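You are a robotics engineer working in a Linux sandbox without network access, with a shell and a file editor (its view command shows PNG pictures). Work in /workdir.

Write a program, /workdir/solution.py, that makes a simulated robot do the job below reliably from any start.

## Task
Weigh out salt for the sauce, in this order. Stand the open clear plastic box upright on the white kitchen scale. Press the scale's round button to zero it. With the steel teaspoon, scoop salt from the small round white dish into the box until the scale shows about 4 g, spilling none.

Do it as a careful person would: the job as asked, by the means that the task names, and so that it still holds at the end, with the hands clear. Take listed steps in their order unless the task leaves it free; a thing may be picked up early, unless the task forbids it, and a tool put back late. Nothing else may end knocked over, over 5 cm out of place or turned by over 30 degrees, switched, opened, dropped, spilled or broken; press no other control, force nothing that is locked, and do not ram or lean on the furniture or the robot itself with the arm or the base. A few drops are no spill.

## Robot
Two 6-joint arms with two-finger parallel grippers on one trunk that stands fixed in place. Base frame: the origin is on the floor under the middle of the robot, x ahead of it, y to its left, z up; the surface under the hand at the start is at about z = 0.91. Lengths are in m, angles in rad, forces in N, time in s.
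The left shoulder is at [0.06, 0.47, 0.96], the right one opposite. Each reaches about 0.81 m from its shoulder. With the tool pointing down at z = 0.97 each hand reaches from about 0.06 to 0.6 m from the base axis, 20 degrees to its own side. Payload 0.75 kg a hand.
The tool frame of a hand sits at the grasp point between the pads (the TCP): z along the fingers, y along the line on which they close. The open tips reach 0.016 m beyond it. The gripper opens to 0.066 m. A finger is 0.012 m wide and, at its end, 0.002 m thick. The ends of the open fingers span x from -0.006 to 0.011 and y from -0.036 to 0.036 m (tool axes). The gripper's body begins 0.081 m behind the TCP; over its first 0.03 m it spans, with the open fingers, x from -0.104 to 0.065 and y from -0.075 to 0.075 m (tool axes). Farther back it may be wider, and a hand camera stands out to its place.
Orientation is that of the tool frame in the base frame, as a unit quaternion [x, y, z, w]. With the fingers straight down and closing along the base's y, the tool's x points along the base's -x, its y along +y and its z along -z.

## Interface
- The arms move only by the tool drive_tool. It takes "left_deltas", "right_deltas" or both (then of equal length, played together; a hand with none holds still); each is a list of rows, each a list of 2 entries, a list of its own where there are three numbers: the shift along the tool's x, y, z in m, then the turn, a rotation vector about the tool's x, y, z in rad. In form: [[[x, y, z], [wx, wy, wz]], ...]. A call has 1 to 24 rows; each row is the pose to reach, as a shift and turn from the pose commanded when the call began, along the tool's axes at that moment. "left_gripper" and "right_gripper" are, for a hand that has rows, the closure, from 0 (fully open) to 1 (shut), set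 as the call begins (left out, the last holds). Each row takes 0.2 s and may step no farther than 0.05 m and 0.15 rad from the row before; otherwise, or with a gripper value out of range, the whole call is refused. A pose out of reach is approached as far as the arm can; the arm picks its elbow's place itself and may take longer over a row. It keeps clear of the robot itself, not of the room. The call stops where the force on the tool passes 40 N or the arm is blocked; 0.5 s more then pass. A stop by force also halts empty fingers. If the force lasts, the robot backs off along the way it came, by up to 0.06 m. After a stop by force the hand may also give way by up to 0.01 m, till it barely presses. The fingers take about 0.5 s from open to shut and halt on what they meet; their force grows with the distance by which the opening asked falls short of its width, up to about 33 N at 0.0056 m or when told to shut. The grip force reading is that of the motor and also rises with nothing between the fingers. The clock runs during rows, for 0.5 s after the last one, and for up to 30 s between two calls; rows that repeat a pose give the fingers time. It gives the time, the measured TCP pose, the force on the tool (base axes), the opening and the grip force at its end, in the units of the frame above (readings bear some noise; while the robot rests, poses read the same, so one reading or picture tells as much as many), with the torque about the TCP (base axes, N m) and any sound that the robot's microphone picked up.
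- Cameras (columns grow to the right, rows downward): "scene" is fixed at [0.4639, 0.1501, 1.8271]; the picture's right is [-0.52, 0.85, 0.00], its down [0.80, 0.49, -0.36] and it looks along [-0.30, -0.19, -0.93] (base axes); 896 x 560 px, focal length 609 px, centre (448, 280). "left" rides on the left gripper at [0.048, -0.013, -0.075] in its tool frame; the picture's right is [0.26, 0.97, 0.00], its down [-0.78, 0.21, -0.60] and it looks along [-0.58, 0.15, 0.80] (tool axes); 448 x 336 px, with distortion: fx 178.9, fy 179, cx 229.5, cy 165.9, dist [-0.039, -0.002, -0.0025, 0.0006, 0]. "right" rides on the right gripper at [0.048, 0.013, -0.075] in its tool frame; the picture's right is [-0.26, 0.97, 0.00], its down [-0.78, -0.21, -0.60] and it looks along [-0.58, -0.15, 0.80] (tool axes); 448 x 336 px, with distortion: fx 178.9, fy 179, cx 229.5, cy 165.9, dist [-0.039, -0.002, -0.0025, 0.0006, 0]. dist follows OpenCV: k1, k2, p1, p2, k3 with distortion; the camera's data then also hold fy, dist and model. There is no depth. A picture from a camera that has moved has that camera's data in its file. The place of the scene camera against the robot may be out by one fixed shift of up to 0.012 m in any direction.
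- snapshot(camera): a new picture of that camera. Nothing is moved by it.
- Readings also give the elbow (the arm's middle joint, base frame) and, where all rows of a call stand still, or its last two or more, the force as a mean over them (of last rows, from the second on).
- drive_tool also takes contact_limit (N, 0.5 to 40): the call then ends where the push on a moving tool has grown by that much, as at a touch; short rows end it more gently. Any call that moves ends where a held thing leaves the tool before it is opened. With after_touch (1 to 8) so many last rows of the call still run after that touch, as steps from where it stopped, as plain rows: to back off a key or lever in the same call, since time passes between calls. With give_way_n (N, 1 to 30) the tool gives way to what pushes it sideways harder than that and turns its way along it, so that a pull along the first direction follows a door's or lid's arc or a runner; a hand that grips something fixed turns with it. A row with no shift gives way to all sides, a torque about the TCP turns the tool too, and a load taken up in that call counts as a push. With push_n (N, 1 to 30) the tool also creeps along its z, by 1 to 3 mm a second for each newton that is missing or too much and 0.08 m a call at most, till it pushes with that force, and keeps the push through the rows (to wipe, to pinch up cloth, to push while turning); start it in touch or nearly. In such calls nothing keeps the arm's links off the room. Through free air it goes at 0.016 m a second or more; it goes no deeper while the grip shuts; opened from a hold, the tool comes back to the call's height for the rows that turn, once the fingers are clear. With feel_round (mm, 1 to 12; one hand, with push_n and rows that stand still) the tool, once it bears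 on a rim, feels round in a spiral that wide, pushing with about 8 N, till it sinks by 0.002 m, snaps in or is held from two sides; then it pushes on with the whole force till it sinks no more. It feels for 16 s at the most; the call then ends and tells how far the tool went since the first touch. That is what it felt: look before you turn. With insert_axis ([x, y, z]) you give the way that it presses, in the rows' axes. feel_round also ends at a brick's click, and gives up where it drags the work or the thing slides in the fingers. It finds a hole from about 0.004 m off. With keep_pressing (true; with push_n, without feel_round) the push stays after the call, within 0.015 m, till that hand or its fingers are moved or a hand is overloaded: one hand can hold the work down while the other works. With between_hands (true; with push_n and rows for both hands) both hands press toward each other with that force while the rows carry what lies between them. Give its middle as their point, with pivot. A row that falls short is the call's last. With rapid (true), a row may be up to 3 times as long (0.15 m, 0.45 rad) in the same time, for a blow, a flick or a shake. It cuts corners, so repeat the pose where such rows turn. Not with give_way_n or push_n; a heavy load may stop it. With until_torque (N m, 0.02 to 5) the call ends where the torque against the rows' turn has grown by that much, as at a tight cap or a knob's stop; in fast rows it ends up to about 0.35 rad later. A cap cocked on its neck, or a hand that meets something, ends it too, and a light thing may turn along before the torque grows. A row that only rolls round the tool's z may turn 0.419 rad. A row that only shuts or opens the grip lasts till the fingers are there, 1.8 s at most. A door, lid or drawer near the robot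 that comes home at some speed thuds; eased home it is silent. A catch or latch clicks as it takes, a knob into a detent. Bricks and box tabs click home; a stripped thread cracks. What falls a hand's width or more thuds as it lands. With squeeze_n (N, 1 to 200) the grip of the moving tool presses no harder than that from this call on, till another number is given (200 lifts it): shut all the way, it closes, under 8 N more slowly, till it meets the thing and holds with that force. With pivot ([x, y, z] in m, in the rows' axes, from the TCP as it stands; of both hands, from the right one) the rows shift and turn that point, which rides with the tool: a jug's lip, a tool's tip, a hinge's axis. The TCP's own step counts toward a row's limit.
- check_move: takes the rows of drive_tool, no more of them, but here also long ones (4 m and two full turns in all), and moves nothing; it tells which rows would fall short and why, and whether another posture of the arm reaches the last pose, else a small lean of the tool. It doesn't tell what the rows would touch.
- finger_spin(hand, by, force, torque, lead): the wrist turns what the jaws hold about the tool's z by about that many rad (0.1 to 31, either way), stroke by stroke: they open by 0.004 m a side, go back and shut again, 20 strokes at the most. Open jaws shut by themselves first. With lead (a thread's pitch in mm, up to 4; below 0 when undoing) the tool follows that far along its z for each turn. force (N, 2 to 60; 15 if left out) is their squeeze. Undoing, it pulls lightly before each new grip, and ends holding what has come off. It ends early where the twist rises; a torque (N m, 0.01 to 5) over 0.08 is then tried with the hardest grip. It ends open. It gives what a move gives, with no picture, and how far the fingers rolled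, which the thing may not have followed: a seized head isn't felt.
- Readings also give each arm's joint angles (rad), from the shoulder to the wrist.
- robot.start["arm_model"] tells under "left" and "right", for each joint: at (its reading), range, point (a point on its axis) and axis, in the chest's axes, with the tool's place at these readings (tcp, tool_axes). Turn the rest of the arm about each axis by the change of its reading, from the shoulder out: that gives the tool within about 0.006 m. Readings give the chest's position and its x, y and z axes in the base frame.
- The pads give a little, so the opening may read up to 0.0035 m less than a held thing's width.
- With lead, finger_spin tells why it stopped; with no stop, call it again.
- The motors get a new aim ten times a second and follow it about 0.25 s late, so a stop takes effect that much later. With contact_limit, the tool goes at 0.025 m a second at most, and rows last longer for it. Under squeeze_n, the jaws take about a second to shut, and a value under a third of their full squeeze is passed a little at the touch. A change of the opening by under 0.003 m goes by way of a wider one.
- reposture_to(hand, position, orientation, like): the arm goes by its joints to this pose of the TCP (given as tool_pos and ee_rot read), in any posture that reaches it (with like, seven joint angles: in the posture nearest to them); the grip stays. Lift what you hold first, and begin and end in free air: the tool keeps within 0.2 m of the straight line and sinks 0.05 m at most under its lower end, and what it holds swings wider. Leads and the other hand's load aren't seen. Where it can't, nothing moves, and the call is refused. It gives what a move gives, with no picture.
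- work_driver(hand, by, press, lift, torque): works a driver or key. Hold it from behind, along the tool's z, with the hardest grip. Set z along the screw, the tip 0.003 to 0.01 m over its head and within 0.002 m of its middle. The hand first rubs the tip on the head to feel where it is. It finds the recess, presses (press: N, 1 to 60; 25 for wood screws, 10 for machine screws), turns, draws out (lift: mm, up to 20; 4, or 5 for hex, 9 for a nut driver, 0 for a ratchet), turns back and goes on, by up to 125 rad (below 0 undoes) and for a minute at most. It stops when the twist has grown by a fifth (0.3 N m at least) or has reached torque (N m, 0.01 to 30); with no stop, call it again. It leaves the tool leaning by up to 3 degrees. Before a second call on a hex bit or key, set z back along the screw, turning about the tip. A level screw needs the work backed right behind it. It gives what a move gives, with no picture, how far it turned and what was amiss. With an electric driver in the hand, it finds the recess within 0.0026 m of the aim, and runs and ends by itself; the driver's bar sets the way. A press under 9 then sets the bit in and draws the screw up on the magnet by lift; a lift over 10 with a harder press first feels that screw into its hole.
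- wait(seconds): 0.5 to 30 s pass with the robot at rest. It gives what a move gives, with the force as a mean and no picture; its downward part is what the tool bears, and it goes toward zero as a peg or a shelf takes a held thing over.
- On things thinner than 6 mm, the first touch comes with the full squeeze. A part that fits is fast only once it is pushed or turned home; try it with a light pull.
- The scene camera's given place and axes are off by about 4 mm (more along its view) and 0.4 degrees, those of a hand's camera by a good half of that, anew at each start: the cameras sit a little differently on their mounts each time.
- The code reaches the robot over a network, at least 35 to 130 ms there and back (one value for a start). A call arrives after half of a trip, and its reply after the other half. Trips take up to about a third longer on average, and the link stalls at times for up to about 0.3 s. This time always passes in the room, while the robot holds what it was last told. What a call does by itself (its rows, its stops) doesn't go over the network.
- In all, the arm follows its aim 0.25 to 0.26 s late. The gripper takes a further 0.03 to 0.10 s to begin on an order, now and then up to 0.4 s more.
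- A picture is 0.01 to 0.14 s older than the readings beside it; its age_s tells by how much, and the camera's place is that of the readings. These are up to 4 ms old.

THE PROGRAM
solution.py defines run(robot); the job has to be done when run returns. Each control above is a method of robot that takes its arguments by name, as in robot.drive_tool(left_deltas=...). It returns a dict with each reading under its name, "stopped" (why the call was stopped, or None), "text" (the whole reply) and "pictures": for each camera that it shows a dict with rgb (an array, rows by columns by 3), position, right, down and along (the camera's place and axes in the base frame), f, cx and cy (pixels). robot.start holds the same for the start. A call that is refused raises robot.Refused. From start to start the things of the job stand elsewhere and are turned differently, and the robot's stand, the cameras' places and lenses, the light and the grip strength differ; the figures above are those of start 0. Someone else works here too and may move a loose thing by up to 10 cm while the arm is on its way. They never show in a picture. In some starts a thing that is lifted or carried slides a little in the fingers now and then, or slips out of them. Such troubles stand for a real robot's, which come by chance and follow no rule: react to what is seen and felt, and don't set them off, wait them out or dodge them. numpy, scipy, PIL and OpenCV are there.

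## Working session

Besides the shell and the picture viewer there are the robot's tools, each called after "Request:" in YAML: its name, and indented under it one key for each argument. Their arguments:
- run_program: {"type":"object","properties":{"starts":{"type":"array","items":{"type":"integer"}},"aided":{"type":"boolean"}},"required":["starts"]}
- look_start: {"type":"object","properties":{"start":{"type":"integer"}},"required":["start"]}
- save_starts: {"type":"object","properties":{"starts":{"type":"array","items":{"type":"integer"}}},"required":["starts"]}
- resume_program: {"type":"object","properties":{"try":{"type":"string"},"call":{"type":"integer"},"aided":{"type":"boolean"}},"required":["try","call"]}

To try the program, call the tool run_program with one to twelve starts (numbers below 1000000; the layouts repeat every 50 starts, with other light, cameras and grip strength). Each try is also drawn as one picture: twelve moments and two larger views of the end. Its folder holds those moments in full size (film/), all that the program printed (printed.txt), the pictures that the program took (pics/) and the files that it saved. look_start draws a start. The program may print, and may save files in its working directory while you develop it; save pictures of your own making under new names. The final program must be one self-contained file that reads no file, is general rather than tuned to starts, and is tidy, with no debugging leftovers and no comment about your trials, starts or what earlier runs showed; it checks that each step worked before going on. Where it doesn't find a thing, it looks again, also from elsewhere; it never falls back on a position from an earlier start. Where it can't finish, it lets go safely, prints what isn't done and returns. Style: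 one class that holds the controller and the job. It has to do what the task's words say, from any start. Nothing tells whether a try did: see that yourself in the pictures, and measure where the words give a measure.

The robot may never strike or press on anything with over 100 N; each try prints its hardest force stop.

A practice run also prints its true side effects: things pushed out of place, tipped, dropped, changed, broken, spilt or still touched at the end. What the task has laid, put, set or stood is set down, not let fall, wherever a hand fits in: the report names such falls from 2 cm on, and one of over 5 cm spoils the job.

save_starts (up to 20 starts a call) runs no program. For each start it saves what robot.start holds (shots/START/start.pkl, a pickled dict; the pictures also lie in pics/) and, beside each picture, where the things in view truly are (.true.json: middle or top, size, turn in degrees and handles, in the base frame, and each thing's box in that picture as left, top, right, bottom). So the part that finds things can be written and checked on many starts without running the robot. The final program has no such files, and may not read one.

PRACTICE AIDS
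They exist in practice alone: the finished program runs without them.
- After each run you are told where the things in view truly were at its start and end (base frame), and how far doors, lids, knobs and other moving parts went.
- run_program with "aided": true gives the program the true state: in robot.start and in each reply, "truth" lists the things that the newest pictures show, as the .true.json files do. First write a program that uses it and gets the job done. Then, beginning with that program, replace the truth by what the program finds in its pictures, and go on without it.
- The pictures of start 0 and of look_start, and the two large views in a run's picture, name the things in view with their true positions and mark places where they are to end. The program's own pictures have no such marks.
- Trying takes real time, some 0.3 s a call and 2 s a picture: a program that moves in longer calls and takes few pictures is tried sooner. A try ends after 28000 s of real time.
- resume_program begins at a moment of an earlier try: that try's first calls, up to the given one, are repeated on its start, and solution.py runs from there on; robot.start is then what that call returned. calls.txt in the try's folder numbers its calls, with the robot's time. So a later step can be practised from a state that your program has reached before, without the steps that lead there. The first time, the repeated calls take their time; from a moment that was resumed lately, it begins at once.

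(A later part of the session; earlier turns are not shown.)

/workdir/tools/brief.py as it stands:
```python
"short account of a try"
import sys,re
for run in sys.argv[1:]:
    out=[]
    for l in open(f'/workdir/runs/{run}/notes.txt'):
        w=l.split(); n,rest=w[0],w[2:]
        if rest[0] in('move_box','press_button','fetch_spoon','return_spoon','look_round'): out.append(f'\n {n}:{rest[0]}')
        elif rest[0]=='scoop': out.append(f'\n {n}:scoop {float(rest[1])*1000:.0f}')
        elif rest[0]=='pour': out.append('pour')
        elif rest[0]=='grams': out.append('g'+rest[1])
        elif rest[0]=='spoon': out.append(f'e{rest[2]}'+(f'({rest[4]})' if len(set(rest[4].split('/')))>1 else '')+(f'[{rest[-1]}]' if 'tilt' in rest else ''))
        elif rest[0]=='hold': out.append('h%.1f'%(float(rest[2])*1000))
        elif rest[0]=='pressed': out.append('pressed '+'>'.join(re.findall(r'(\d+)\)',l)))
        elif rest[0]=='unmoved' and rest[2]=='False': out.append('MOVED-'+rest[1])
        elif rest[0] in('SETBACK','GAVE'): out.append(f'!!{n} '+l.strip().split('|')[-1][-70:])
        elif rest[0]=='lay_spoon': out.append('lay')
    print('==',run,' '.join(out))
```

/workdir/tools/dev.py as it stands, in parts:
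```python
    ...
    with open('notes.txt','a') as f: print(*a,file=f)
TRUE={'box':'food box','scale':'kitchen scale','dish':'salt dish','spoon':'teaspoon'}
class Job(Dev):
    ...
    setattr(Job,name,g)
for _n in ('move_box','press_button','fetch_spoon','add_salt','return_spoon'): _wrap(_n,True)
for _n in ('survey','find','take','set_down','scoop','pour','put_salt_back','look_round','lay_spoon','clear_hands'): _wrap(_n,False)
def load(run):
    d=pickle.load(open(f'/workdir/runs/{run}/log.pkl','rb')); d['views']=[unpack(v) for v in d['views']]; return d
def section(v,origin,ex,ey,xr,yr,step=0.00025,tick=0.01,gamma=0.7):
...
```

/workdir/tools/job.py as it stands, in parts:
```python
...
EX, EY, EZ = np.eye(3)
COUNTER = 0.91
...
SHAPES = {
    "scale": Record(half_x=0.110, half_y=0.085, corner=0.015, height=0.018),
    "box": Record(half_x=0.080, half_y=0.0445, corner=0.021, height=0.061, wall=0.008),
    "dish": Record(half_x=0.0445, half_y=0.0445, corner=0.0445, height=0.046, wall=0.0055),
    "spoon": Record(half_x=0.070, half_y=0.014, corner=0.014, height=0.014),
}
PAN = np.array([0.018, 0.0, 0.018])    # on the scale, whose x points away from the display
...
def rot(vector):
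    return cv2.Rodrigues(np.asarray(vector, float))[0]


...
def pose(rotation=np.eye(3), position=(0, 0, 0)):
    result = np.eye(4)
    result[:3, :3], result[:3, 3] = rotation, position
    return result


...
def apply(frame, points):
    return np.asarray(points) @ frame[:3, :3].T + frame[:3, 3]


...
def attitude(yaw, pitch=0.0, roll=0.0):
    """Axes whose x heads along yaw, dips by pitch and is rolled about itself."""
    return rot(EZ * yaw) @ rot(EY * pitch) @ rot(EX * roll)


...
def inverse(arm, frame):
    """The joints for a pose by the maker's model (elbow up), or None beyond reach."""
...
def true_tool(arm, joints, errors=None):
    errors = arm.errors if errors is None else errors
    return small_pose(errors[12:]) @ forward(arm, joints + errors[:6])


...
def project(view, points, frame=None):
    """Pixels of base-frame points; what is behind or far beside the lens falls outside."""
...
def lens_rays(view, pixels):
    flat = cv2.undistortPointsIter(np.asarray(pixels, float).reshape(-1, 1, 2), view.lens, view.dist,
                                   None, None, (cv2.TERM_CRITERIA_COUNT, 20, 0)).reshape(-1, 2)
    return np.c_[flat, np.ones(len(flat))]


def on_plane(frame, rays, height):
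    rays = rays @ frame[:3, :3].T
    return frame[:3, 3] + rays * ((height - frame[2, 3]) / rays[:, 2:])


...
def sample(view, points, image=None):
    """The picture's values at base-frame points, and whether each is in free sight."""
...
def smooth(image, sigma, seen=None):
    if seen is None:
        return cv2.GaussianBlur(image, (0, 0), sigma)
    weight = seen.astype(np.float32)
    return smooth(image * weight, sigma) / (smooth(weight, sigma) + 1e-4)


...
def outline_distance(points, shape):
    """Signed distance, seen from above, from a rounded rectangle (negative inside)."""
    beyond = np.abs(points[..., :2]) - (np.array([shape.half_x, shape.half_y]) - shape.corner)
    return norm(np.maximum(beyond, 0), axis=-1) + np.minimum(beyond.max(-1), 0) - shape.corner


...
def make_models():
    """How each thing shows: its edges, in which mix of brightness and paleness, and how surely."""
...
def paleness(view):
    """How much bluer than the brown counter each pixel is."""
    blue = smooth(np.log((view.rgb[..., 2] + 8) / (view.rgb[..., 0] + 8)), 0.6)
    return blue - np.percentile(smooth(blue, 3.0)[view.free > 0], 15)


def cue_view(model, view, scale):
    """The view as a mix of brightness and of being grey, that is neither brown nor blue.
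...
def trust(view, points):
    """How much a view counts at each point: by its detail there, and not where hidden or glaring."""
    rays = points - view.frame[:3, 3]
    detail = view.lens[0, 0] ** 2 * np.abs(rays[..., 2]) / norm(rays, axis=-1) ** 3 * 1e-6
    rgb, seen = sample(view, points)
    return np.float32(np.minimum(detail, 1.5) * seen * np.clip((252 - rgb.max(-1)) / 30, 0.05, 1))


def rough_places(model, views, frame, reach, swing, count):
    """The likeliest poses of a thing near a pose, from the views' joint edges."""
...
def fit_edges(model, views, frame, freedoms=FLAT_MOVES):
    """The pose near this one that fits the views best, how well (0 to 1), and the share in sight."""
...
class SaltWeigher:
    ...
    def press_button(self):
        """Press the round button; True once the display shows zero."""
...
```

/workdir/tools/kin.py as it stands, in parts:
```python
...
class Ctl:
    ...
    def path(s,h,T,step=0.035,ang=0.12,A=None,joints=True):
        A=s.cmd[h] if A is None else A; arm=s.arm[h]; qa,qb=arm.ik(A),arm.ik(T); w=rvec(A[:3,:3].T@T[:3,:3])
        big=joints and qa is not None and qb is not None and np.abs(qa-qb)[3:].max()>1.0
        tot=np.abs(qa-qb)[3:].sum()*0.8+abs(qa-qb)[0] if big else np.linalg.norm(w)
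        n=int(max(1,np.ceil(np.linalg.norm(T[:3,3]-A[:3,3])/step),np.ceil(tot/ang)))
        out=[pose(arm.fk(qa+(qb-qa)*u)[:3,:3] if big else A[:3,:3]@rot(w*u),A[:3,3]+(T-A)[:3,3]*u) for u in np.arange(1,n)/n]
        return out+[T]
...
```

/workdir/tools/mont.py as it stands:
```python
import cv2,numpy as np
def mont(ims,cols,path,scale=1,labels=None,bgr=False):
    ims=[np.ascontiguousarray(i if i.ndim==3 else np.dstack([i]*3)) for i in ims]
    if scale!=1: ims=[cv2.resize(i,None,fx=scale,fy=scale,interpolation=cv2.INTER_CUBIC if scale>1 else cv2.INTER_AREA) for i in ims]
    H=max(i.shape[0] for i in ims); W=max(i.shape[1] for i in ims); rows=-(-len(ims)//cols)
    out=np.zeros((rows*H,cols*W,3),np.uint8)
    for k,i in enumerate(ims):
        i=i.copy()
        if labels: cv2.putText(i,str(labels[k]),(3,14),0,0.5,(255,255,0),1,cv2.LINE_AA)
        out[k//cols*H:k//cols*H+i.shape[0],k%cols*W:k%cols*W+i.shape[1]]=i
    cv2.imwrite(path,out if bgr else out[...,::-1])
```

```bash
cd /workdir; python3 tools/brief.py 015_start1 015_start8 015_start17 015_start18 015_start25 015_start30 | cut -c1-330
```

```text
== 015_start1 
 33:move_box h2.8 h2.7 h2.7 g80 
 70:press_button g0 g0 
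 91:fetch_spoon MOVED-spoon !!103  RuntimeError: the spoon was moved 
 104:fetch_spoon pressed 13>13 h6.8 h6.8 lay h6.8 
 136:fetch_spoon pressed 13>5 h6.5 h6.5 g0 
 160:scoop 15 e2.1[16/15] e2.7[28/28] e0.6[4/3] e0.6[3/1] pour e1.5[2/1] g0 g2 g2 g2 g2 g2 g2 g2 g2 g2 g2 
 206:scoop 13 e8.7(6.1/6.5)[27/21] e8.7(6.1/6.5)[33/28] e6.6(6.0/6.5)[5/4] e6.3(6.0/6.5)[8/1] pour MOVED-box 
 231:move_box h2.9 h2.7 h2.7 g2 !!279  RuntimeError: the box was moved g2 
 289:fetch_spoon lay h5.7 pressed 0>5 h6.8 h6.8 g2 
 328:scoop 13 e-0.3[15/13] e0.3[29/28] e-0.9[5/2] e-0.9[5/1] pour e0.3[6/2] g2 g2 g2 g2 g2 g3 g3 g3 g3 g3 g3 
 372:scoop 11 e-1.5(6.3/6.8)[22/12] e-0.3(6.3/6.8)[38/29] e-6.9(6.3/6.8)[4/8] e-6.9(6.3/6.8)[10/1] pour e-6.9(6.3/6.8)[12/0] g4 g4 
 402:return_spoon lay h6.3 g4
== 015_start8 
 33:move_box h2.4 h2.4 h2.4 g80 
 77:press_button MOVED-box 
 78:move_box g80 g0 g0 
 109:fetch_spoon pressed 0>0 h5.6 h5.6 lay h5.5 
 140:fetch_spoon pressed 3>5 h6.4 h6.4 g0 
 170:scoop 15 !!171 e held thing left the tool; the commanded pose is now the measured one g0 
 180:fetch_spoon pressed 18>5 h6.4 h6.4 lay h6.4 
 211:fetch_spoon MOVED-spoon !!221  RuntimeError: the spoon was moved 
 222:fetch_spoon pressed 5>18 h5.6 !!256 e held thing left the tool; the commanded pose is now the measured one 
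 257:fetch_spoon pressed 13>13 h1.8 h1.7 lay h1.7 
 292:fetch_spoon pressed 13>13 h5.3 h1.6 lay h1.6 
 321:fetch_spoon pressed 5>3 h6.5 h6.5 g0 
 346:scoop 15 e0.6[14/14] e1.2[28/28] e-3.0[5/5] e-2.7[2/1] pour e-2.1[3/1] g0 g0 g0 g0 g0 g0 g0 g0 g2 g2 MOVED-box 
 392:move_box g2 g2 
 406:scoop 13 e-5.1(6.3/6.5)[19/11] e-4.8(6.3/6.5)[36/28] e-7.5(6.2/6.5)[4/4] e-8.7(6.2/6.5)[7/2] pour e-8.4(6.2/6.5)[10/1] g3 g3 g3 g4 g4 
 444:return_spoon lay h5.6 !!456  RuntimeError: no grasp moves the spoon to where it is needed 
 456:return_spoon !!461  RuntimeError: no grasp moves the spoon to where it is needed 
 461:return_spoon !!466  RuntimeError: no grasp moves the spoon to where it is needed 
 466:return_spoon !!471  RuntimeError: no grasp moves the spoon to where it is needed 
 471:return_spoon !!476  RuntimeError: no grasp moves the spoon to where it is needed 
 476:return_spoon !!481  RuntimeError: no grasp moves the spoon to where it is needed 
 481:return_spoon !!486  RuntimeError: no grasp moves the spoon to where it is needed 
 486:return_spoon !!491  RuntimeError: no grasp moves the spoon to where it is needed !!491  LookupError: no grasp moves the spoon to where it is needed g4
== 015_start17 
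 33:move_box h2.4 h2.5 h2.5 g80 
 72:press_button MOVED-box 
 73:move_box g80 g0 g0 
 102:fetch_spoon pressed 0>0 h6.6 h6.6 MOVED-box 
 126:move_box g0 g0 
 141:scoop 15 e0.0[16/14] e0.9[30/29] e-5.1[4/6] e-4.8[3/1] pour e-5.7[3/1] g0 g0 g0 g0 g0 g3 g2 g2 g3 g3 MOVED-box 
 185:move_box g3 g3 
 199:scoop 11 e-4.5[18/16] e-3.9[30/29] e-9.9(6.7/6.6)[4/6] e-9.3(6.7/6.6)[3/1] pour e-10.2(6.7/6.6)[3/1] g3 g3 g4 MOVED-box 
 234:move_box g4 g4 
 248:return_spoon lay h6.7 g4 MOVED-box MOVED-box 
 271:move_box g4 g4
== 015_start18 
 33:move_box h2.7 h2.6 h2.6 g80 
 74:press_button g0 g0 
 95:fetch_spoon pressed 0>0 h6.1 h6.1 lay h6.1 
 119:fetch_spoon pressed 0>5 h6.7 h6.7 g0 
 144:scoop 15 e-1.5[16/13] e-0.3(6.3/6.7)[33/29] e-4.2(6.3/6.7)[3/4] e-4.5(6.3/6.7)[6/1] pour MOVED-box 
 167:move_box g0 !!180  RuntimeError: the box was moved g0 
 188:fetch_spoon lay h6.2 pressed 0>5 h6.6 h6.6 g0 
 219:scoop 15 e-1.2[16/13] e0.3[31/29] e-2.1[3/2] e-1.8[4/0] pour e-2.1[4/0] g0 g0 g0 g0 g0 g3 g3 g3 g3 g3 g3 
 263:scoop 11 e-3.6(6.1/6.6)[21/13] e-2.4(6.1/6.6)[36/29] e-7.8(6.1/6.6)[4/6] e-7.5(6.1/6.6)[9/0] pour e-7.5(6.1/6.6)[9/0] g11 g4 
 295:return_spoon lay h6.1 pressed 0>13 h5.4 h5.4 lay !!322 e held thing left the tool; the commanded pose is now the measured one 
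 324:return_spoon pressed 0>5 h5.9 h5.9 lay h5.9 
 356:return_spoon g4
== 015_start25 
 33:move_box h2.5 h2.8 h2.5 g80 
 73:press_button g0 g0 
 93:fetch_spoon pressed 0>0 h6.8 h6.8 g0 
 121:scoop 15 e2.1(6.4/6.8)[23/17] e6.0(6.4/6.8)[34/33] e-8.4(6.4/6.8)[8/15] e-10.2(6.4/6.8)[5/1] pour !!134  RuntimeError: the spoon can't be emptied into the box g0 
 149:fetch_spoon lay h6.1 pressed 0>0 h6.7 h6.7 g0 
 178:scoop 15 !!179 e held thing left the tool; the commanded pose is now the measured one g0 
 188:fetch_spoon 
 201:look_round 
 242:look_round !!278  LookupError: the spoon isn't to be seen !!278  LookupError: the spoon isn't to be seen 
 278:return_spoon 
 281:look_round 
 317:look_round pressed 13>13 h5.4 h5.3 lay h5.4 
 377:return_spoon
== 015_start30 
 33:move_box h2.7 h2.5 h2.5 g80 
 70:press_button MOVED-box 
 71:move_box g80 g0 g0 
 103:fetch_spoon pressed 0>0 h6.0 h6.0 lay h6.0 
 136:fetch_spoon pressed 0>5 h6.6 h6.6 MOVED-box 
 162:move_box g0 g0 
 177:scoop 15 e0.3[15/13] e1.5[29/29] e0.3[6/3] e0.0[5/2] pour e-0.9[5/1] g0 g0 g0 g0 g0 g0 g0 g0 g0 g0 g0 
 220:scoop 16 e-0.6[17/14] e1.5[30/30] e-1.2[5/4] e-0.9[5/1] pour e-1.2[5/0] g0 g2 g2 g2 g2 g2 g2 g2 g2 g2 g2 
 265:scoop 13 e-0.6[18/15] e0.3[30/29] e-0.6[5/2] e-1.2[5/2] pour e-0.9[5/1] g2 g2 g2 g3 g3 g3 g3 g3 g3 g3 g3 
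 310:scoop 11 e-0.3[17/15] e-0.3[30/28] e-1.5[5/3] e-1.5[5/1] pour e-0.9[6/1] g3 g3 g3 g3 g3 g3 g3 g3 g3 g4 g4 
 353:return_spoon lay h6.6 pressed 5>5 h5.6 h5.6 lay h5.6 
 391:return_spoon g4
```

```bash
cd /workdir && cat > tools/slides.py <<'E'
"in-hand pose of the spoon by the truth, call by call; prints the changes"
import sys; sys.path.insert(0,'/workdir/tools')
from dev import *
def series(run):
    d=pickle.load(open(f'/workdir/runs/{run}/log.pkl','rb')); arm=d['arms']['left']; out=[]; ref=None
    for n,name,k,r in d['log']:
        if 't' not in r: continue
        t=[x for x in r.get('truth') or [] if x['name']=='teaspoon']; gap=r['left_finger_gap']
        if not .0008<gap<.0085 or r['left_grasp_force']<10:
            if ref is not None: out.append((n,r['t']-t0,None,gap,t and t[0]['centre'][2])); ref=None
            continue
        if not t: continue
        T=true_tool(arm,inverse(arm,pose(Rotation.from_quat(r['left_ee_rot']).as_matrix(),r['left_tool_pos'])))
        c=np.array(t[0]['centre'])
        if ref is None:
            S=pose(attitude(np.radians(t[0]['yaw'])),c); ref=inv(T)@S; t0=r['t']; off=np.zeros(3)
        F=T@ref; out.append((n,r['t']-t0,apply(inv(F),c)*1000,gap,(t[0]['tilt'],np.degrees(np.arccos(min(1,F[2,2]))),c[2]-.917)))
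    return out
if __name__=='__main__':
  for run in sys.argv[1:]:
    print('==',run); last=None
    for n,t,c,gap,x in series(run):
        if c is None: print('   %d end after %.0fs gap %.1f'%(n,t,gap*1000)); last=None; continue
        if last is None: print(' %d pinch gap %.1f tilt %d'%(n,gap*1000,x[0]))
        elif abs(gap-last[1])>.00015 or abs(c-last[0])[[0,2]].max()>2.6: print('   %d %.0f-%.0fs'%(n,last[2],t),np.round(last[0]),'->',np.round(c),'gap %.1f>%.1f'%(last[1]*1000,gap*1000),'tilt %d/%.0f > %d/%.0f'%(*last[3][:2],*x[:2]))
        last=(c,gap,t,x)
E
python3 tools/slides.py 015_start1 015_start8 015_start17 015_start18 015_start25 015_start30
```

```text
== 015_start1
 127 pinch gap 6.8 tilt 12
   130 2-5s [-0. -0. -0.] -> [ 4. -1. -1.] gap 6.8>6.8 tilt 13/1 > 13/1
   135 end after 12s gap 29.4
 154 pinch gap 6.5 tilt 1
   182 43-45s [-0.  0.  0.] -> [-4.  1. -2.] gap 6.5>6.6 tilt 13/12 > 32/26
   183 45-48s [-4.  1. -2.] -> [-7. -1. -4.] gap 6.6>6.1 tilt 32/26 > 51/42
   185 48-50s [-7. -1. -4.] -> [-11.  -1.  -4.] gap 6.1>6.1 tilt 51/42 > 56/47
   218 88-92s [-10.   1.  -6.] -> [-15.  -1.  -7.] gap 6.1>6.0 tilt 43/32 > 5/10
   222 97-103s [-14.  -0.  -8.] -> [-17.   1.  -7.] gap 6.0>5.7 tilt 8/6 > 7/5
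   229 110-116s [-18.  -1.  -8.] -> [-17.  -1.  -4.] gap 5.7>5.7 tilt 7/6 > 66/59
   231 121-126s [-17.   0.  -5.] -> [-17.  -1.  -8.] gap 5.7>5.7 tilt 54/46 > 7/6
   284 217-222s [-19.  -5.  -6.] -> [-22.  -0.  -6.] gap 5.6>5.7 tilt 61/45 > 52/33
   286 222-228s [-22.  -0.  -6.] -> [-26.  -2.  -9.] gap 5.7>5.7 tilt 52/33 > 53/34
   290 229-236s [-27.  -1.  -8.] -> [-23.   0.  -7.] gap 5.7>5.7 tilt 53/34 > 20/1
   296 end after 244s gap 30.7
 322 pinch gap 6.8 tilt 4
   365 59-61s [-1. -3.  2.] -> [-5. -3.  0.] gap 6.8>6.3 tilt 67/68 > 73/72
   369 63-69s [-5. -3.  1.] -> [-6.  0. -2.] gap 6.3>6.3 tilt 81/80 > 30/27
   394 107-111s [-7. -2.  1.] -> [-7. -1. -2.] gap 6.3>6.3 tilt 51/49 > 11/8
   398 117-123s [-6.  0. -3.] -> [-7. -2.  0.] gap 6.3>6.3 tilt 11/8 > 68/67
   400 128-132s [-6. -0. -0.] -> [-7. -1. -3.] gap 6.3>6.3 tilt 57/56 > 11/7
   405 139-145s [-7. -1. -4.] -> [-10.   1.  -2.] gap 6.3>6.3 tilt 11/8 > 4/0
   411 end after 153s gap 30.4
== 015_start8
 129 pinch gap 5.6 tilt 0
   132 2-8s [-1. -0.  0.] -> [-11.  -1.   0.] gap 5.6>5.6 tilt 0/1 > 10/10
   139 end after 19s gap 29.5
 165 pinch gap 6.4 tilt 3
   171 end after 11s gap 0.1
 204 pinch gap 6.4 tilt 6
   210 end after 9s gap 30.4
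 254 pinch gap 5.6 tilt 16
   256 end after 2s gap 0.1
 283 pinch gap 1.8 tilt 77
   291 end after 13s gap 17.6
 314 pinch gap 5.3 tilt 16
   316 0-2s [0. 0. 0.] -> [-0. -2.  2.] gap 5.3>1.6 tilt 16/0 > 81/0
   320 end after 10s gap 29.7
 341 pinch gap 6.5 tilt 1
   359 26-30s [ 3.  3. -3.] -> [1. 3. 2.] gap 6.5>6.5 tilt 40/40 > 5/1
   390 70-76s [2. 3. 5.] -> [-1.  4.  1.] gap 6.5>6.4 tilt 78/80 > 23/26
   393 79-84s [-1.  5.  1.] -> [-1.  6. -4.] gap 6.4>6.3 tilt 2/3 > 45/44
   416 120-124s [-3.  3. -4.] -> [-4.  4. -1.] gap 6.3>6.2 tilt 47/46 > 4/5
   435 152-157s [-3.  5.  1.] -> [-6.  5. -1.] gap 6.2>6.1 tilt 54/56 > 10/10
   440 164-170s [-8.  2. -1.] -> [-11.   4.  -4.] gap 6.1>5.7 tilt 9/9 > 69/69
   446 186-192s [-11.   2.  -4.] -> [-17.   2.  -3.] gap 5.7>5.6 tilt 11/8 > 6/1
   449 194-196s [-16.   2.  -4.] -> [-16.   1.  -1.] gap 5.6>5.6 tilt 6/0 > 2/0
   450 end after 198s gap 29.7
== 015_start17
 123 pinch gap 6.6 tilt 1
   127 2-8s [ 0. -0.  1.] -> [-2. -2. -4.] gap 6.6>6.6 tilt 1/0 > 49/49
   142 33-38s [-3. -2. -4.] -> [-2. -2. -1.] gap 6.6>6.6 tilt 49/49 > 16/15
   153 47-52s [-1. -2. -1.] -> [-2. -2.  3.] gap 6.6>6.6 tilt 41/40 > 4/0
   186 97-102s [-1. -1.  2.] -> [-3. -2. -2.] gap 6.6>6.6 tilt 3/7 > 45/48
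   200 125-130s [-2. -2. -2.] -> [-1. -3.  1.] gap 6.6>6.6 tilt 45/49 > 18/22
   211 139-144s [-2. -3.  1.] -> [-3. -2.  5.] gap 6.6>6.7 tilt 34/37 > 4/5
   235 192-197s [-3. -3.  5.] -> [-3. -3.  1.] gap 6.7>6.7 tilt 3/11 > 39/48
   250 226-231s [-3. -2.  0.] -> [-1.  1.  5.] gap 6.7>6.7 tilt 39/48 > 9/0
   255 236-238s [-1. -0.  5.] -> [-0. -0.  2.] gap 6.7>6.7 tilt 9/0 > 5/0
   257 end after 241s gap 29.4
== 015_start18
 112 pinch gap 6.1 tilt 1
   115 2-7s [-0.  1.  1.] -> [ 6.  7. -0.] gap 6.1>6.1 tilt 1/0 > 1/0
   118 end after 12s gap 30.1
 139 pinch gap 6.7 tilt 5
   145 7-13s [ 0. -1.  1.] -> [ 5. -2.  2.] gap 6.7>6.7 tilt 5/0 > 16/15
   147 13-15s [ 5. -2.  2.] -> [ 1. -2.  1.] gap 6.7>6.3 tilt 16/15 > 33/30
   165 42-48s [ 1. -1. -0.] -> [ 1. -2. -3.] gap 6.3>6.3 tilt 6/6 > 68/65
   168 57-61s [ 1. -1. -0.] -> [ 2. -5.  4.] gap 6.3>6.3 tilt 6/5 > 44/44
   184 86-90s [ 2. -6.  5.] -> [ 3. -4.  1.] gap 6.3>6.3 tilt 44/44 > 22/22
   186 90-94s [ 3. -4.  1.] -> [-4. -0. -3.] gap 6.3>6.2 tilt 22/22 > 14/11
   194 end after 108s gap 30.3
 214 pinch gap 6.6 tilt 3
   220 7-13s [ 0. -0.  0.] -> [ 4. -2.  1.] gap 6.6>6.6 tilt 3/0 > 16/15
   239 39-42s [ 4. -2.  1.] -> [ 0. -3.  0.] gap 6.6>6.1 tilt 13/14 > 26/25
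   291 115-121s [-1. -1.  0.] -> [-1. -2. -3.] gap 6.1>6.1 tilt 8/9 > 69/68
   297 137-140s [-1. -1. -1.] -> [-4. -0. -2.] gap 6.1>6.1 tilt 9/9 > 2/1
   300 end after 145s gap 30.1
 319 pinch gap 5.4 tilt 11
   322 end after 6s gap 0.3
 349 pinch gap 5.9 tilt 5
   355 end after 11s gap 29.8
== 015_start25
 116 pinch gap 6.8 tilt 0
   122 8-12s [ 1. -1.  0.] -> [-5.  1. -5.] gap 6.8>6.4 tilt 0/0 > 23/16
   131 19-24s [-5.  3. -5.] -> [-6.  2.  1.] gap 6.4>6.4 tilt 41/35 > 8/5
   139 34-40s [-6.  2.  0.] -> [-6. -1. -3.] gap 6.3>6.3 tilt 9/12 > 70/70
   140 40-45s [-6. -1. -3.] -> [-11.   0.  -4.] gap 6.3>6.2 tilt 70/70 > 61/59
   147 60-66s [-10.   3.  -3.] -> [-13.  -1.  -3.] gap 6.2>6.1 tilt 35/34 > 14/11
   154 end after 78s gap 29.9
 173 pinch gap 6.7 tilt 1
   179 end after 13s gap 0.1
 370 pinch gap 5.4 tilt 9
   376 end after 10s gap 30.5
== 015_start30
 127 pinch gap 6.0 tilt 1
   130 2-8s [-0.  0. -0.] -> [11. 10. -0.] gap 6.0>6.0 tilt 1/0 > 1/0
   131 8-10s [11. 10. -0.] -> [15.  7.  0.] gap 6.0>6.0 tilt 1/0 > 1/0
   135 end after 16s gap 29.7
 159 pinch gap 6.6 tilt 5
   163 2-7s [0. 1. 0.] -> [-1. -8.  6.] gap 6.6>6.6 tilt 5/0 > 43/44
   178 34-39s [-1. -8.  6.] -> [ 0. -2.  2.] gap 6.6>6.6 tilt 44/44 > 15/14
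   186 45-50s [-2. -2.  4.] -> [-0. -2.  0.] gap 6.6>6.6 tilt 40/39 > 6/2
   231 111-116s [-2. -2.  4.] -> [ 0. -2. -0.] gap 6.6>6.6 tilt 40/39 > 5/1
   266 164-168s [-2. -3. -1.] -> [-1. -3.  2.] gap 6.6>6.6 tilt 5/2 > 18/17
   276 177-182s [-2. -2.  3.] -> [-1. -2. -1.] gap 6.6>6.6 tilt 41/41 > 5/0
   311 230-234s [-2. -2. -2.] -> [-0. -2.  1.] gap 6.6>6.6 tilt 5/1 > 17/16
   319 240-245s [-2. -2.  3.] -> [ 0. -2. -1.] gap 6.6>6.6 tilt 42/41 > 5/0
   356 301-307s [-2. -3. -2.] -> [ -7. -12.  -1.] gap 6.6>6.6 tilt 5/1 > 4/0
   360 end after 314s gap 29.5
 384 pinch gap 5.6 tilt 5
   387 2-6s [0. 0. 0.] -> [-6.  7. -0.] gap 5.6>5.6 tilt 5/0 > 5/0
   390 end after 11s gap 29.8
```

```bash
cd /workdir && awk '$1>=178 && $1<=360' runs/015_start25/notes.txt | grep -E "fit spoon" | cut -c1-150; echo; awk '$1>=170 && $1<=260' runs/015_start8/notes.txt | grep -E "fit spoon" | cut -c1-150; echo; awk '$1>=320 && $1<=340' runs/015_start18/notes.txt | grep -E "fit spoon" | cut -c1-150; echo; grep -B2 "unmoved box False" runs/015_start{1,8,17,18,30}/notes.txt | grep fit | cut -c6-170 | head -24
```

```text
 193   396s     fit spoon 0.016 score 0.20 seen 1.00 [0.3293 0.222  0.91  ] -86 ([0.431, 0.214, 0.918], -60.0, 13)
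 195   401s     fit spoon 0.42 score 0.54 seen 1.00 [ 0.7284 -0.1558  0.91  ] 115 ([0.431, 0.214, 0.918], -60.0, 13)
 200   410s     fit spoon 0.016 score 0.18 seen 1.00 [0.3369 0.1937 0.91  ] -66 ([0.431, 0.214, 0.918], -60.0, 13)
 236   494s     fit spoon 0.42 score 0.40 seen 1.00 [ 0.72   -0.1388  0.91  ] -82 ([0.431, 0.214, 0.918], -60.0, 13)
 241   505s     fit spoon 0.016 score 0.20 seen 1.00 [0.3354 0.1944 0.91  ] -66 ([0.431, 0.214, 0.918], -60.0, 13)
 277   590s     fit spoon 0.42 score 0.58 seen 1.00 [ 0.713  -0.1203  0.91  ] 119 ([0.431, 0.214, 0.918], -60.0, 13)
 278   590s     fit spoon 0.016 score 0.30 seen 0.25 [ 0.6916 -0.1141  0.91  ] 131 ([0.431, 0.214, 0.918], -60.0, 13)
 279   590s     fit spoon 0.016 score 0.30 seen 0.25 [ 0.6896 -0.1159  0.91  ] 128 ([0.431, 0.214, 0.918], -60.0, 13)
 280   590s     fit spoon 0.42 score 0.49 seen 1.00 [0.4166 0.2576 0.91  ] 178 ([0.431, 0.214, 0.918], -60.0, 13)
 281   590s     fit spoon 0.016 score 0.30 seen 0.25 [ 0.691  -0.1148  0.91  ] 130 ([0.431, 0.214, 0.918], -60.0, 13)
 316   673s     fit spoon 0.42 score 0.57 seen 1.00 [ 0.7131 -0.1204  0.91  ] 119 ([0.431, 0.214, 0.918], -60.0, 13)
 317   673s     fit spoon 0.016 score 0.30 seen 0.25 [ 0.6914 -0.1146  0.91  ] 130 ([0.431, 0.214, 0.918], -60.0, 13)
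 352   754s     fit spoon 0.42 score 0.60 seen 1.00 [0.4337 0.2097 0.91  ] -60 ([0.431, 0.214, 0.918], -60.0, 13)
 357   764s     fit spoon 0.016 score 0.72 seen 1.00 [0.433  0.2095 0.91  ] -61 ([0.431, 0.214, 0.918], -60.0, 13)

 185   379s     fit spoon 0.016 score 0.79 seen 1.00 [0.4853 0.2274 0.91  ] -92 ([0.485, 0.234, 0.917], -90.0, 18)
 192   391s     fit spoon 0.008 score 0.73 seen 1.00 [0.4856 0.2274 0.91  ] -91 ([0.485, 0.234, 0.917], -90.0, 18)
 192   391s     fit spoon 0.1 score 0.73 seen 1.00 [0.4856 0.2274 0.91  ] -91 ([0.485, 0.234, 0.917], -90.0, 18)
 216   430s     fit spoon 0.016 score 0.88 seen 1.00 [0.4894 0.2005 0.91  ] -89 ([0.489, 0.206, 0.917], -88.0, 5)
 221   440s     fit spoon 0.008 score 0.18 seen 0.96 [0.4831 0.2104 0.91  ] -95 ([0.596, 0.212, 0.917], -113.0, 5)
 221   440s     fit spoon 0.1 score 0.58 seen 1.00 [0.5932 0.1978 0.91  ] -115 ([0.596, 0.212, 0.917], -113.0, 5)
 227   452s     fit spoon 0.016 score 0.18 seen 1.00 [0.4733 0.213  0.91  ] -99 ([0.596, 0.212, 0.917], -113.0, 5)
 229   457s     fit spoon 0.42 score 0.82 seen 1.00 [0.5969 0.2049 0.91  ] -114 ([0.596, 0.212, 0.917], -113.0, 5)
 234   466s     fit spoon 0.016 score 0.85 seen 1.00 [0.5974 0.2051 0.91  ] -114 ([0.596, 0.212, 0.917], -113.0, 5)
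 242   482s     fit spoon 0.008 score 0.78 seen 1.00 [0.5974 0.2051 0.91  ] -114 ([0.596, 0.212, 0.917], -113.0, 5)
 242   482s     fit spoon 0.1 score 0.78 seen 1.00 [0.5974 0.2052 0.91  ] -114 ([0.596, 0.212, 0.917], -113.0, 5)

 329   620s     fit spoon 0.016 score 0.20 seen 1.00 [0.4008 0.2045 0.91  ] -106 ([0.409, 0.228, 0.917], -146.0, 0)
 331   624s     fit spoon 0.42 score 0.88 seen 1.00 [0.4039 0.2282 0.91  ] -146 ([0.409, 0.228, 0.917], -146.0, 0)
 336   633s     fit spoon 0.016 score 0.87 seen 1.00 [0.4042 0.2286 0.91  ] -146 ([0.409, 0.228, 0.917], -146.0, 0)

015_start1/notes.txt- 224   425s     fit box 0.008 score 0.14 seen 0.75 [ 0.4125 -0.0341  0.928 ] 94 ([0.454, -0.073, 0.958], -91.0, 0)
015_start1/notes.txt- 224   425s     fit box 0.1 score 0.93 seen 0.95 [ 0.4513 -0.0722  0.928 ] 89 ([0.454, -0.073, 0.958], -91.0, 0)
015_start8/notes.txt-  78   186s     fit box 0.008 score 0.37 seen 0.95 [ 0.4633 -0.0315  0.928 ] -88 ([0.467, -0.032, 0.958], 91.0, 0)
015_start8/notes.txt-  78   186s     fit box 0.1 score 0.53 seen 0.97 [0.5034 0.0023 0.928 ] -85 ([0.467, -0.032, 0.958], 91.0, 0)
015_start8/notes.txt- 392   724s     fit box 0.008 score 0.39 seen 0.68 [ 0.4631 -0.0384  0.928 ] -89 ([0.467, -0.032, 0.958], 91.0, 0)
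015_start8/notes.txt- 392   724s     fit box 0.1 score 0.62 seen 0.88 [ 0.4925 -0.0026  0.928 ] -72 ([0.467, -0.032, 0.958], 91.0, 0)
015_start17/notes.txt-  73   176s     fit box 0.008 score 0.64 seen 0.83 [ 0.4674 -0.0774  0.928 ] -92 ([0.468, -0.082, 0.958], 89.0, 0)
015_start17/notes.txt-  73   176s     fit box 0.1 score 0.75 seen 0.54 [ 0.4172 -0.1532  0.928 ] -154 ([0.468, -0.082, 0.958], 89.0, 0)
015_start17/notes.txt- 126   267s     fit box 0.008 score 0.57 seen 0.95 [ 0.4693 -0.0808  0.928 ] -89 ([0.468, -0.082, 0.958], 89.0, 0)
015_start17/notes.txt- 126   267s     fit box 0.1 score 0.71 seen 0.95 [ 0.4402 -0.1715  0.928 ] -88 ([0.468, -0.082, 0.958], 89.0, 0)
015_start17/notes.txt- 185   362s     fit box 0.008 score 0.61 seen 0.95 [ 0.4685 -0.0806  0.928 ] -89 ([0.468, -0.082, 0.958], 89.0, 0)
015_start17/notes.txt- 185   362s     fit box 0.1 score 0.66 seen 0.71 [ 0.463  -0.1552  0.928 ] -31 ([0.468, -0.082, 0.958], 89.0, 0)
015_start17/notes.txt- 234   457s     fit box 0.008 score 0.57 seen 0.92 [ 0.4686 -0.0809  0.928 ] -89 ([0.468, -0.082, 0.958], 89.0, 0)
015_start17/notes.txt- 234   457s     fit box 0.1 score 0.64 seen 0.71 [ 0.4628 -0.1545  0.928 ] -32 ([0.468, -0.082, 0.958], 89.0, 0)
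015_start17/notes.txt- 270   535s     fit box 0.008 score 0.52 seen 0.95 [ 0.4691 -0.0808  0.928 ] -89 ([0.468, -0.082, 0.958], 89.0, 0)
015_start17/notes.txt- 270   535s     fit box 0.1 score 0.68 seen 0.94 [ 0.4412 -0.1715  0.928 ] -89 ([0.468, -0.082, 0.958], 89.0, 0)
015_start17/notes.txt- 271   535s     fit box 0.008 score 0.55 seen 0.95 [ 0.4691 -0.0807  0.928 ] -89 ([0.468, -0.082, 0.958], 89.0, 0)
015_start17/notes.txt- 271   535s     fit box 0.1 score 0.66 seen 0.94 [ 0.441  -0.1716  0.928 ] -89 ([0.468, -0.082, 0.958], 89.0, 0)
015_start18/notes.txt- 161   316s     fit box 0.008 score 0.78 seen 0.46 [ 0.5115 -0.026   0.928 ] 91 ([0.517, -0.028, 0.958], -89.0, 0)
015_start18/notes.txt- 161   316s     fit box 0.1 score 0.63 seen 0.62 [ 0.5112 -0.0538  0.928 ] 90 ([0.517, -0.028, 0.958], -89.0, 0)
015_start30/notes.txt-  71   176s     fit box 0.008 score 0.51 seen 0.85 [ 0.4139 -0.0206  0.928 ] -85 ([0.417, -0.03, 0.958], -90.0, 0)
015_start30/notes.txt-  71   176s     fit box 0.1 score 0.64 seen 0.94 [0.4563 0.0763 0.928 ] -97 ([0.417, -0.03, 0.958], -90.0, 0)
015_start30/notes.txt- 162   333s     fit box 0.008 score 0.47 seen 0.95 [ 0.4147 -0.0145  0.928 ] -86 ([0.417, -0.03, 0.958], -90.0, 0)
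015_start30/notes.txt- 162   333s     fit box 0.1 score 0.64 seen 0.94 [0.423  0.0694 0.928 ] -36 ([0.417, -0.03, 0.958], -90.0, 0)
```

```bash
cd /workdir && cat > tmp/v5.py <<'E'
import sys; sys.path.insert(0,'/workdir/tools')
from dev import *
from mont import *
ims=[];lab=[]
M=make_models()
for run,n in (('015_start8',78),('015_start17',126),('015_start30',71),('015_start18',161)):
    V=load(run)['views']; v=[v for v in V if v.camera=='scene' and v.n==n][0]
    import glob; ck=sorted(glob.glob(f'/workdir/runs/{run}/ck_*press_button.pkl'))[0]; P=pickle.load(open(ck,'rb'))[2]['places']
    B=P['box']; c=cue_view(M['seated box'],v,P['scale']); x,y=project(v,B[:3,3]+EZ*.04).astype(int)
    for im in ((255*(v.rgb/255)**.8*(.6+.4*v.free[...,None])).astype(np.uint8),np.dstack([np.uint8(np.clip((c.image-np.median(c.image[y-30:y+30,x-30:x+30]))*300+128,0,255)*(.5+.5*c.free))]*3)):
        im=cv2.resize(im,None,fx=2,fy=2,interpolation=cv2.INTER_CUBIC)
        for p in project(v,apply(B,M['seated box'].points[::3])): cv2.circle(im,(int(p[0]*2+.5),int(p[1]*2+.5)),1,(255,0,0),-1)
        ims.append(im[2*y-180:2*y+180,2*x-180:2*x+180]); lab.append(run)
mont(ims,4,'/workdir/tmp/a.png',1,labels=lab)
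E
python3 tmp/v5.py
```

```text
(no output)
```

View /workdir/tmp/a.png

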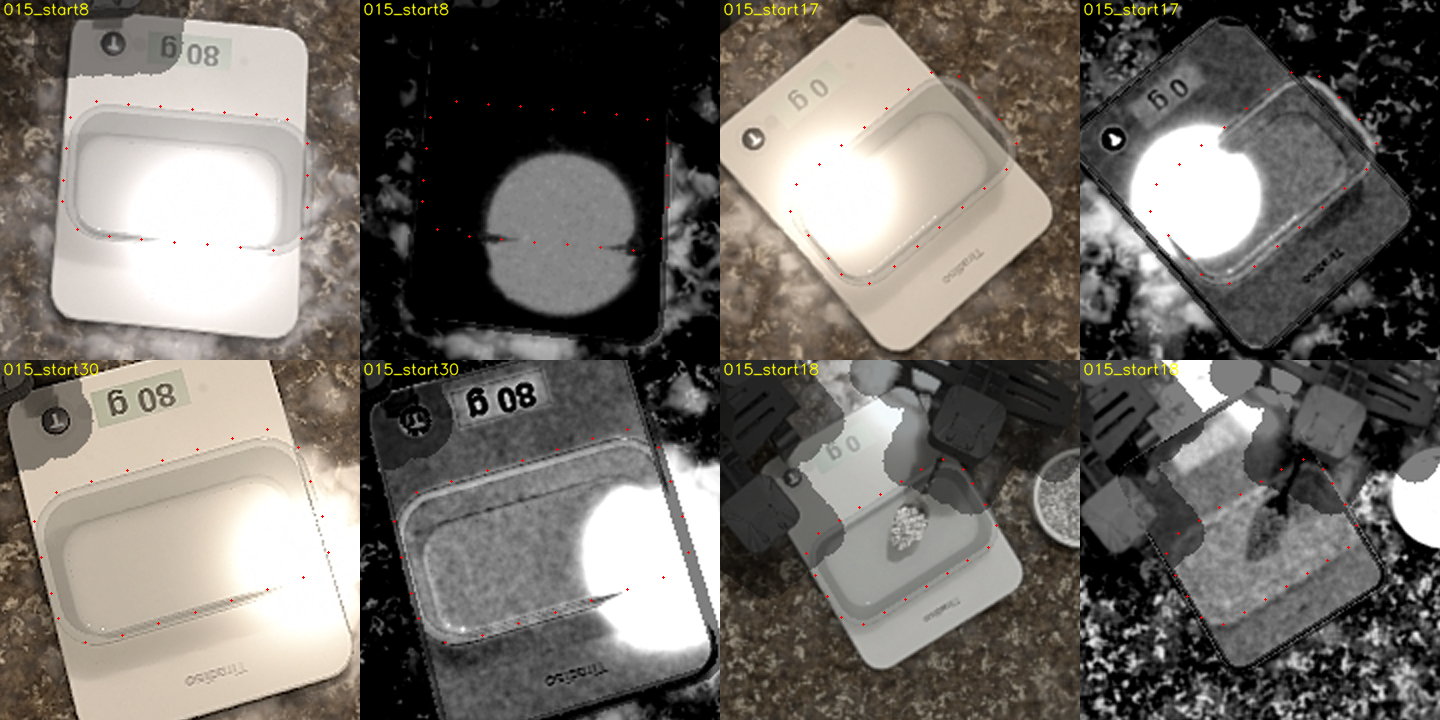

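```bash
cd /workdir && cat > tmp/v6.py <<'E'
import sys; sys.path.insert(0,'/workdir/tools')
from dev import *
from mont import *
ims=[];lab=[]
M=make_models()['spoon']
V=load('015_start25')['views']
S=pose(rot(EZ*np.radians(-61)),[0.433,0.2095,0.91])
for i,v in enumerate(V):
    if 193<=v.n<=236 or 353<=v.n<=357:
        c=cue_view(M,v,None); f=fit_edges(M,[c],S)
        if f.seen>.5:
            w=trust(v,apply(S,M.points)).mean()
            a=section(v,S[:3,3]+EZ*.007,S[:3,0],S[:3,1],(-.09,.09),(-.03,.03),0.0005,tick=0)
            P=S[:3,3]+EZ*.007+np.arange(-.09,.09,.0005)[None,:,None]*S[:3,0]+np.arange(.03,-.03,-.0005)[:,None,None]*S[:3,1]
            b=np.uint8(np.clip(sample(c,P,c.image)[0]*400+40,0,255))
            ims.append(np.vstack([a,np.dstack([b]*3)])); lab.append(f'{v.n} {v.camera} s{f.score:.2f} w{w:.2f}')
mont(ims,4,'/workdir/tmp/a.png',1,labels=lab)
E
python3 tmp/v6.py
```

```text
(no output)
```

View /workdir/tmp/a.png

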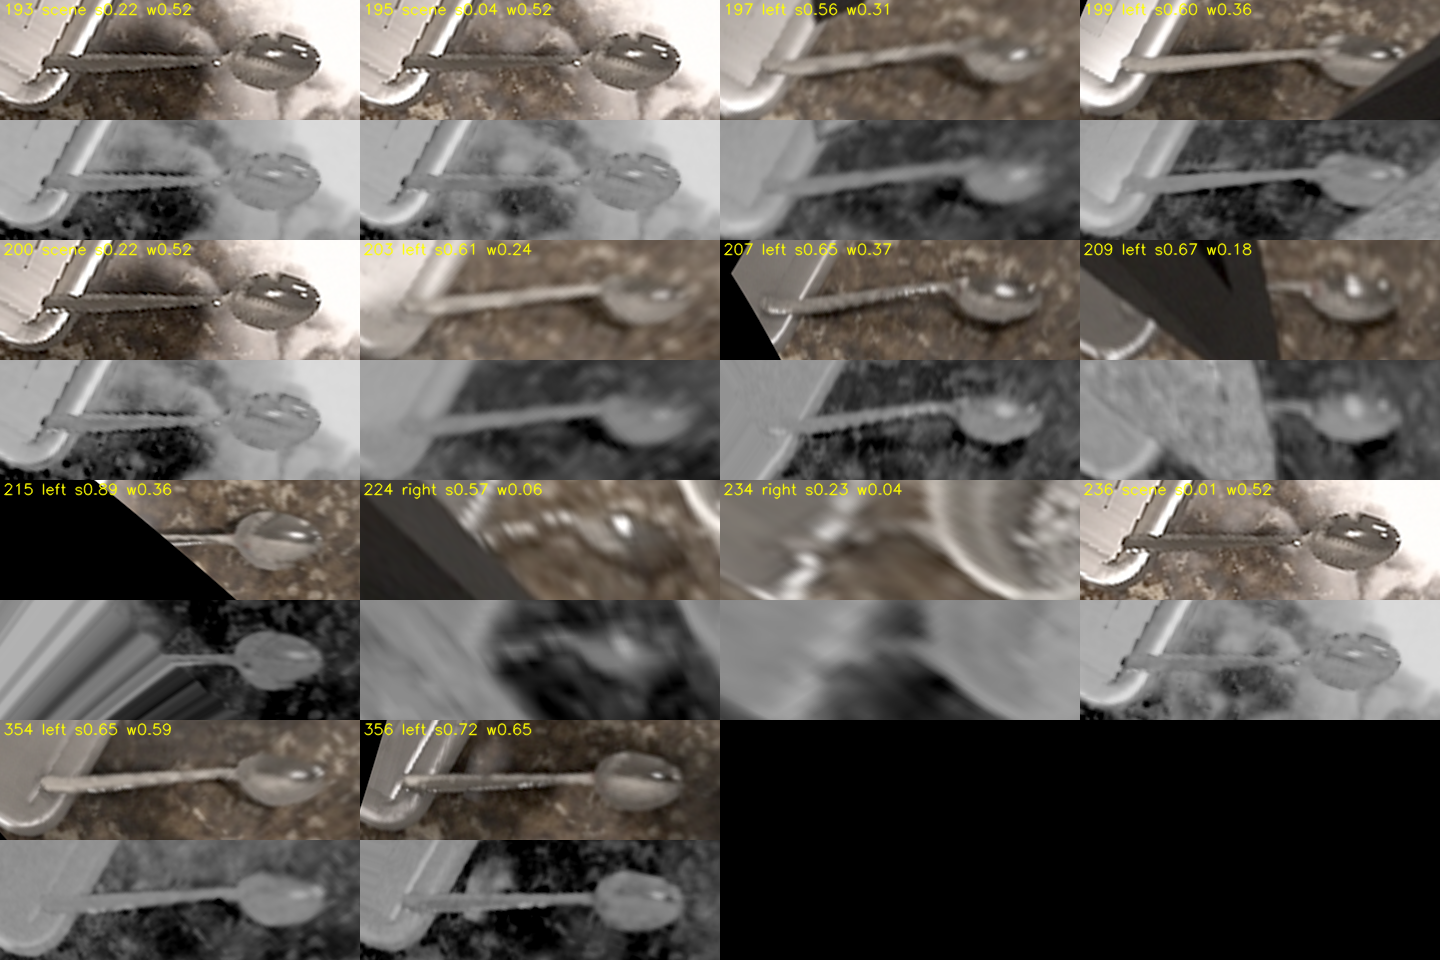

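```bash
cd /workdir && cat > tools/t15.py <<'E'
"seated box: scores at the true place and at displaced ones"
import sys,glob; sys.path.insert(0,'/workdir/tools')
from dev import *
M=make_models()['seated box']; rng=np.random.default_rng(0)
def cue(v,scale,mode):
    c=cue_view(M,v,scale)
    if mode>=1:
        c.free=c.free*(cv2.dilate(smooth(v.rgb.max(2),1.5),np.ones((5,5)))<243)
    if mode>=2:
        rays=lens_rays(v,np.indices(c.image.shape)[::-1,::4,::4].reshape(2,-1).T+1.5)
        side=cv2.resize(outline_distance(apply(inv(scale),on_plane(v.frame,rays,COUNTER+PAN[2])),SHAPES['scale']).reshape(c.image[::4,::4].shape),c.image.shape[::-1])
        L=smooth(np.log(v.rgb.mean(2)+8),.6); c.image=np.where(side<0,{2:5*paleness(v)-1.5*L,3:-2.5*L}[mode],c.image)
    return c
def score(vs,B): return fit_edges(M,vs,rough_places(M,vs,B,.006,.0,1)[0])
for run in sys.argv[1:]:
    V=load(run)['views']; ck=sorted(glob.glob(f'/workdir/runs/{run}/ck_*press_button.pkl'))[0]; n0,_,d=pickle.load(open(ck,'rb')); P=d['places']; B=P['box']
    t0=[v for v in V if v.n<=n0][-1].truth['food box']['centre']
    ev=[i for i,v in enumerate(V) if v.camera=='scene' and v.n>n0 and v.tag in('press_button','add_salt','pour') and norm(np.subtract(v.truth['food box']['centre'],t0))<.003][:7:2]
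    print(run)
    for mode in range(4):
        out=''
        for both in (0,1):
            good=[];bad=[]
            for i in ev:
                vs=[V[i]]+[[v for v in V[:i+3] if v.camera=='right' and v.tag in('move_box','add_salt','pour')][-1]]*both
                vs=[cue(v,P['scale'],mode) for v in vs]; f=score(vs,B); good.append(f.score)
                for a in (0,np.pi/2,np.pi,-np.pi/2,.7,3.9):
                    bad.append(score(vs,B@pose(position=rot(EZ*a)@[.03,0,0])).score)
            out+='   good %.2f-%.2f bad med %.2f max %.2f'%(min(good),max(good),np.median(bad),max(bad))
        print('  ',mode,out)
E
python3 tools/t15.py 015_start8 015_start17 015_start18 015_start25 015_start30 013_start0 013_start6
```

```text
015_start8
   0    good 0.42-0.48 bad med 0.33 max 0.49   good 0.60-0.63 bad med 0.35 max 0.53
   1    good 0.79-0.85 bad med 0.36 max 0.59   good 0.77-0.78 bad med 0.30 max 0.61
   2    good 0.77-0.90 bad med 0.33 max 0.64   good 0.85-0.91 bad med 0.34 max 0.66
   3    good 0.80-0.93 bad med 0.33 max 0.64   good 0.89-0.92 bad med 0.43 max 0.66
015_start17
   0    good 0.60-0.66 bad med 0.33 max 0.60   good 0.75-0.78 bad med 0.30 max 0.49
   1    good 0.79-0.85 bad med 0.34 max 0.65   good 0.90-0.93 bad med 0.34 max 0.57
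   2    good 0.77-0.82 bad med 0.39 max 0.59   good 0.83-0.86 bad med 0.32 max 0.46
   3    good 0.65-0.87 bad med 0.40 max 0.70   good 0.68-0.89 bad med 0.38 max 0.58
015_start18
   0    good 0.74-0.78 bad med 0.19 max 0.63   good 0.77-0.80 bad med 0.19 max 0.59
   1    good 0.74-0.78 bad med 0.20 max 0.63   good 0.77-0.80 bad med 0.21 max 0.59
   2    good 0.90-0.93 bad med 0.19 max 0.66   good 0.72-0.85 bad med 0.21 max 0.55
   3    good 0.98-0.99 bad med 0.26 max 0.68   good 0.77-0.90 bad med 0.23 max 0.59
015_start25
   0    good 0.89-0.92 bad med 0.36 max 0.60   good 0.89-0.92 bad med 0.33 max 0.58
   1    good 0.89-0.92 bad med 0.36 max 0.60   good 0.89-0.92 bad med 0.33 max 0.58
   2    good 0.81-0.85 bad med 0.43 max 0.75   good 0.78-0.83 bad med 0.41 max 0.69
   3    good 0.87-0.88 bad med 0.45 max 0.93   good 0.82-0.85 bad med 0.47 max 0.86
015_start30
   0    good 0.48-0.60 bad med 0.37 max 0.54   good 0.65-0.73 bad med 0.35 max 0.52
   1    good 0.91-0.94 bad med 0.41 max 0.72   good 0.73-0.89 bad med 0.37 max 0.70
   2    good 0.88-0.95 bad med 0.34 max 0.68   good 0.94-0.96 bad med 0.38 max 0.69
   3    good 0.48-0.92 bad med 0.37 max 0.76   good 0.89-0.93 bad med 0.40 max 0.67
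013_start0
   0    good 0.88-0.94 bad med 0.36 max 0.69   good 0.84-0.93 bad med 0.37 max 0.62
   1    good 0.88-0.94 bad med 0.36 max 0.69   good 0.84-0.93 bad med 0.37 max 0.62
   2    good 0.79-0.88 bad med 0.42 max 0.62   good 0.75-0.81 bad med 0.41 max 0.56
   3    good 0.73-0.92 bad med 0.44 max 0.67   good 0.80-0.87 bad med 0.43 max 0.63
013_start6
   0    good 0.87-0.93 bad med 0.35 max 0.67   good 0.88-0.92 bad med 0.31 max 0.66
   1    good 0.87-0.93 bad med 0.35 max 0.67   good 0.88-0.92 bad med 0.31 max 0.66
   2    good 0.79-0.89 bad med 0.33 max 0.56   good 0.76-0.88 bad med 0.37 max 0.53
   3    good 0.52-0.61 bad med 0.34 max 0.71   good 0.62-0.75 bad med 0.32 max 0.67
```

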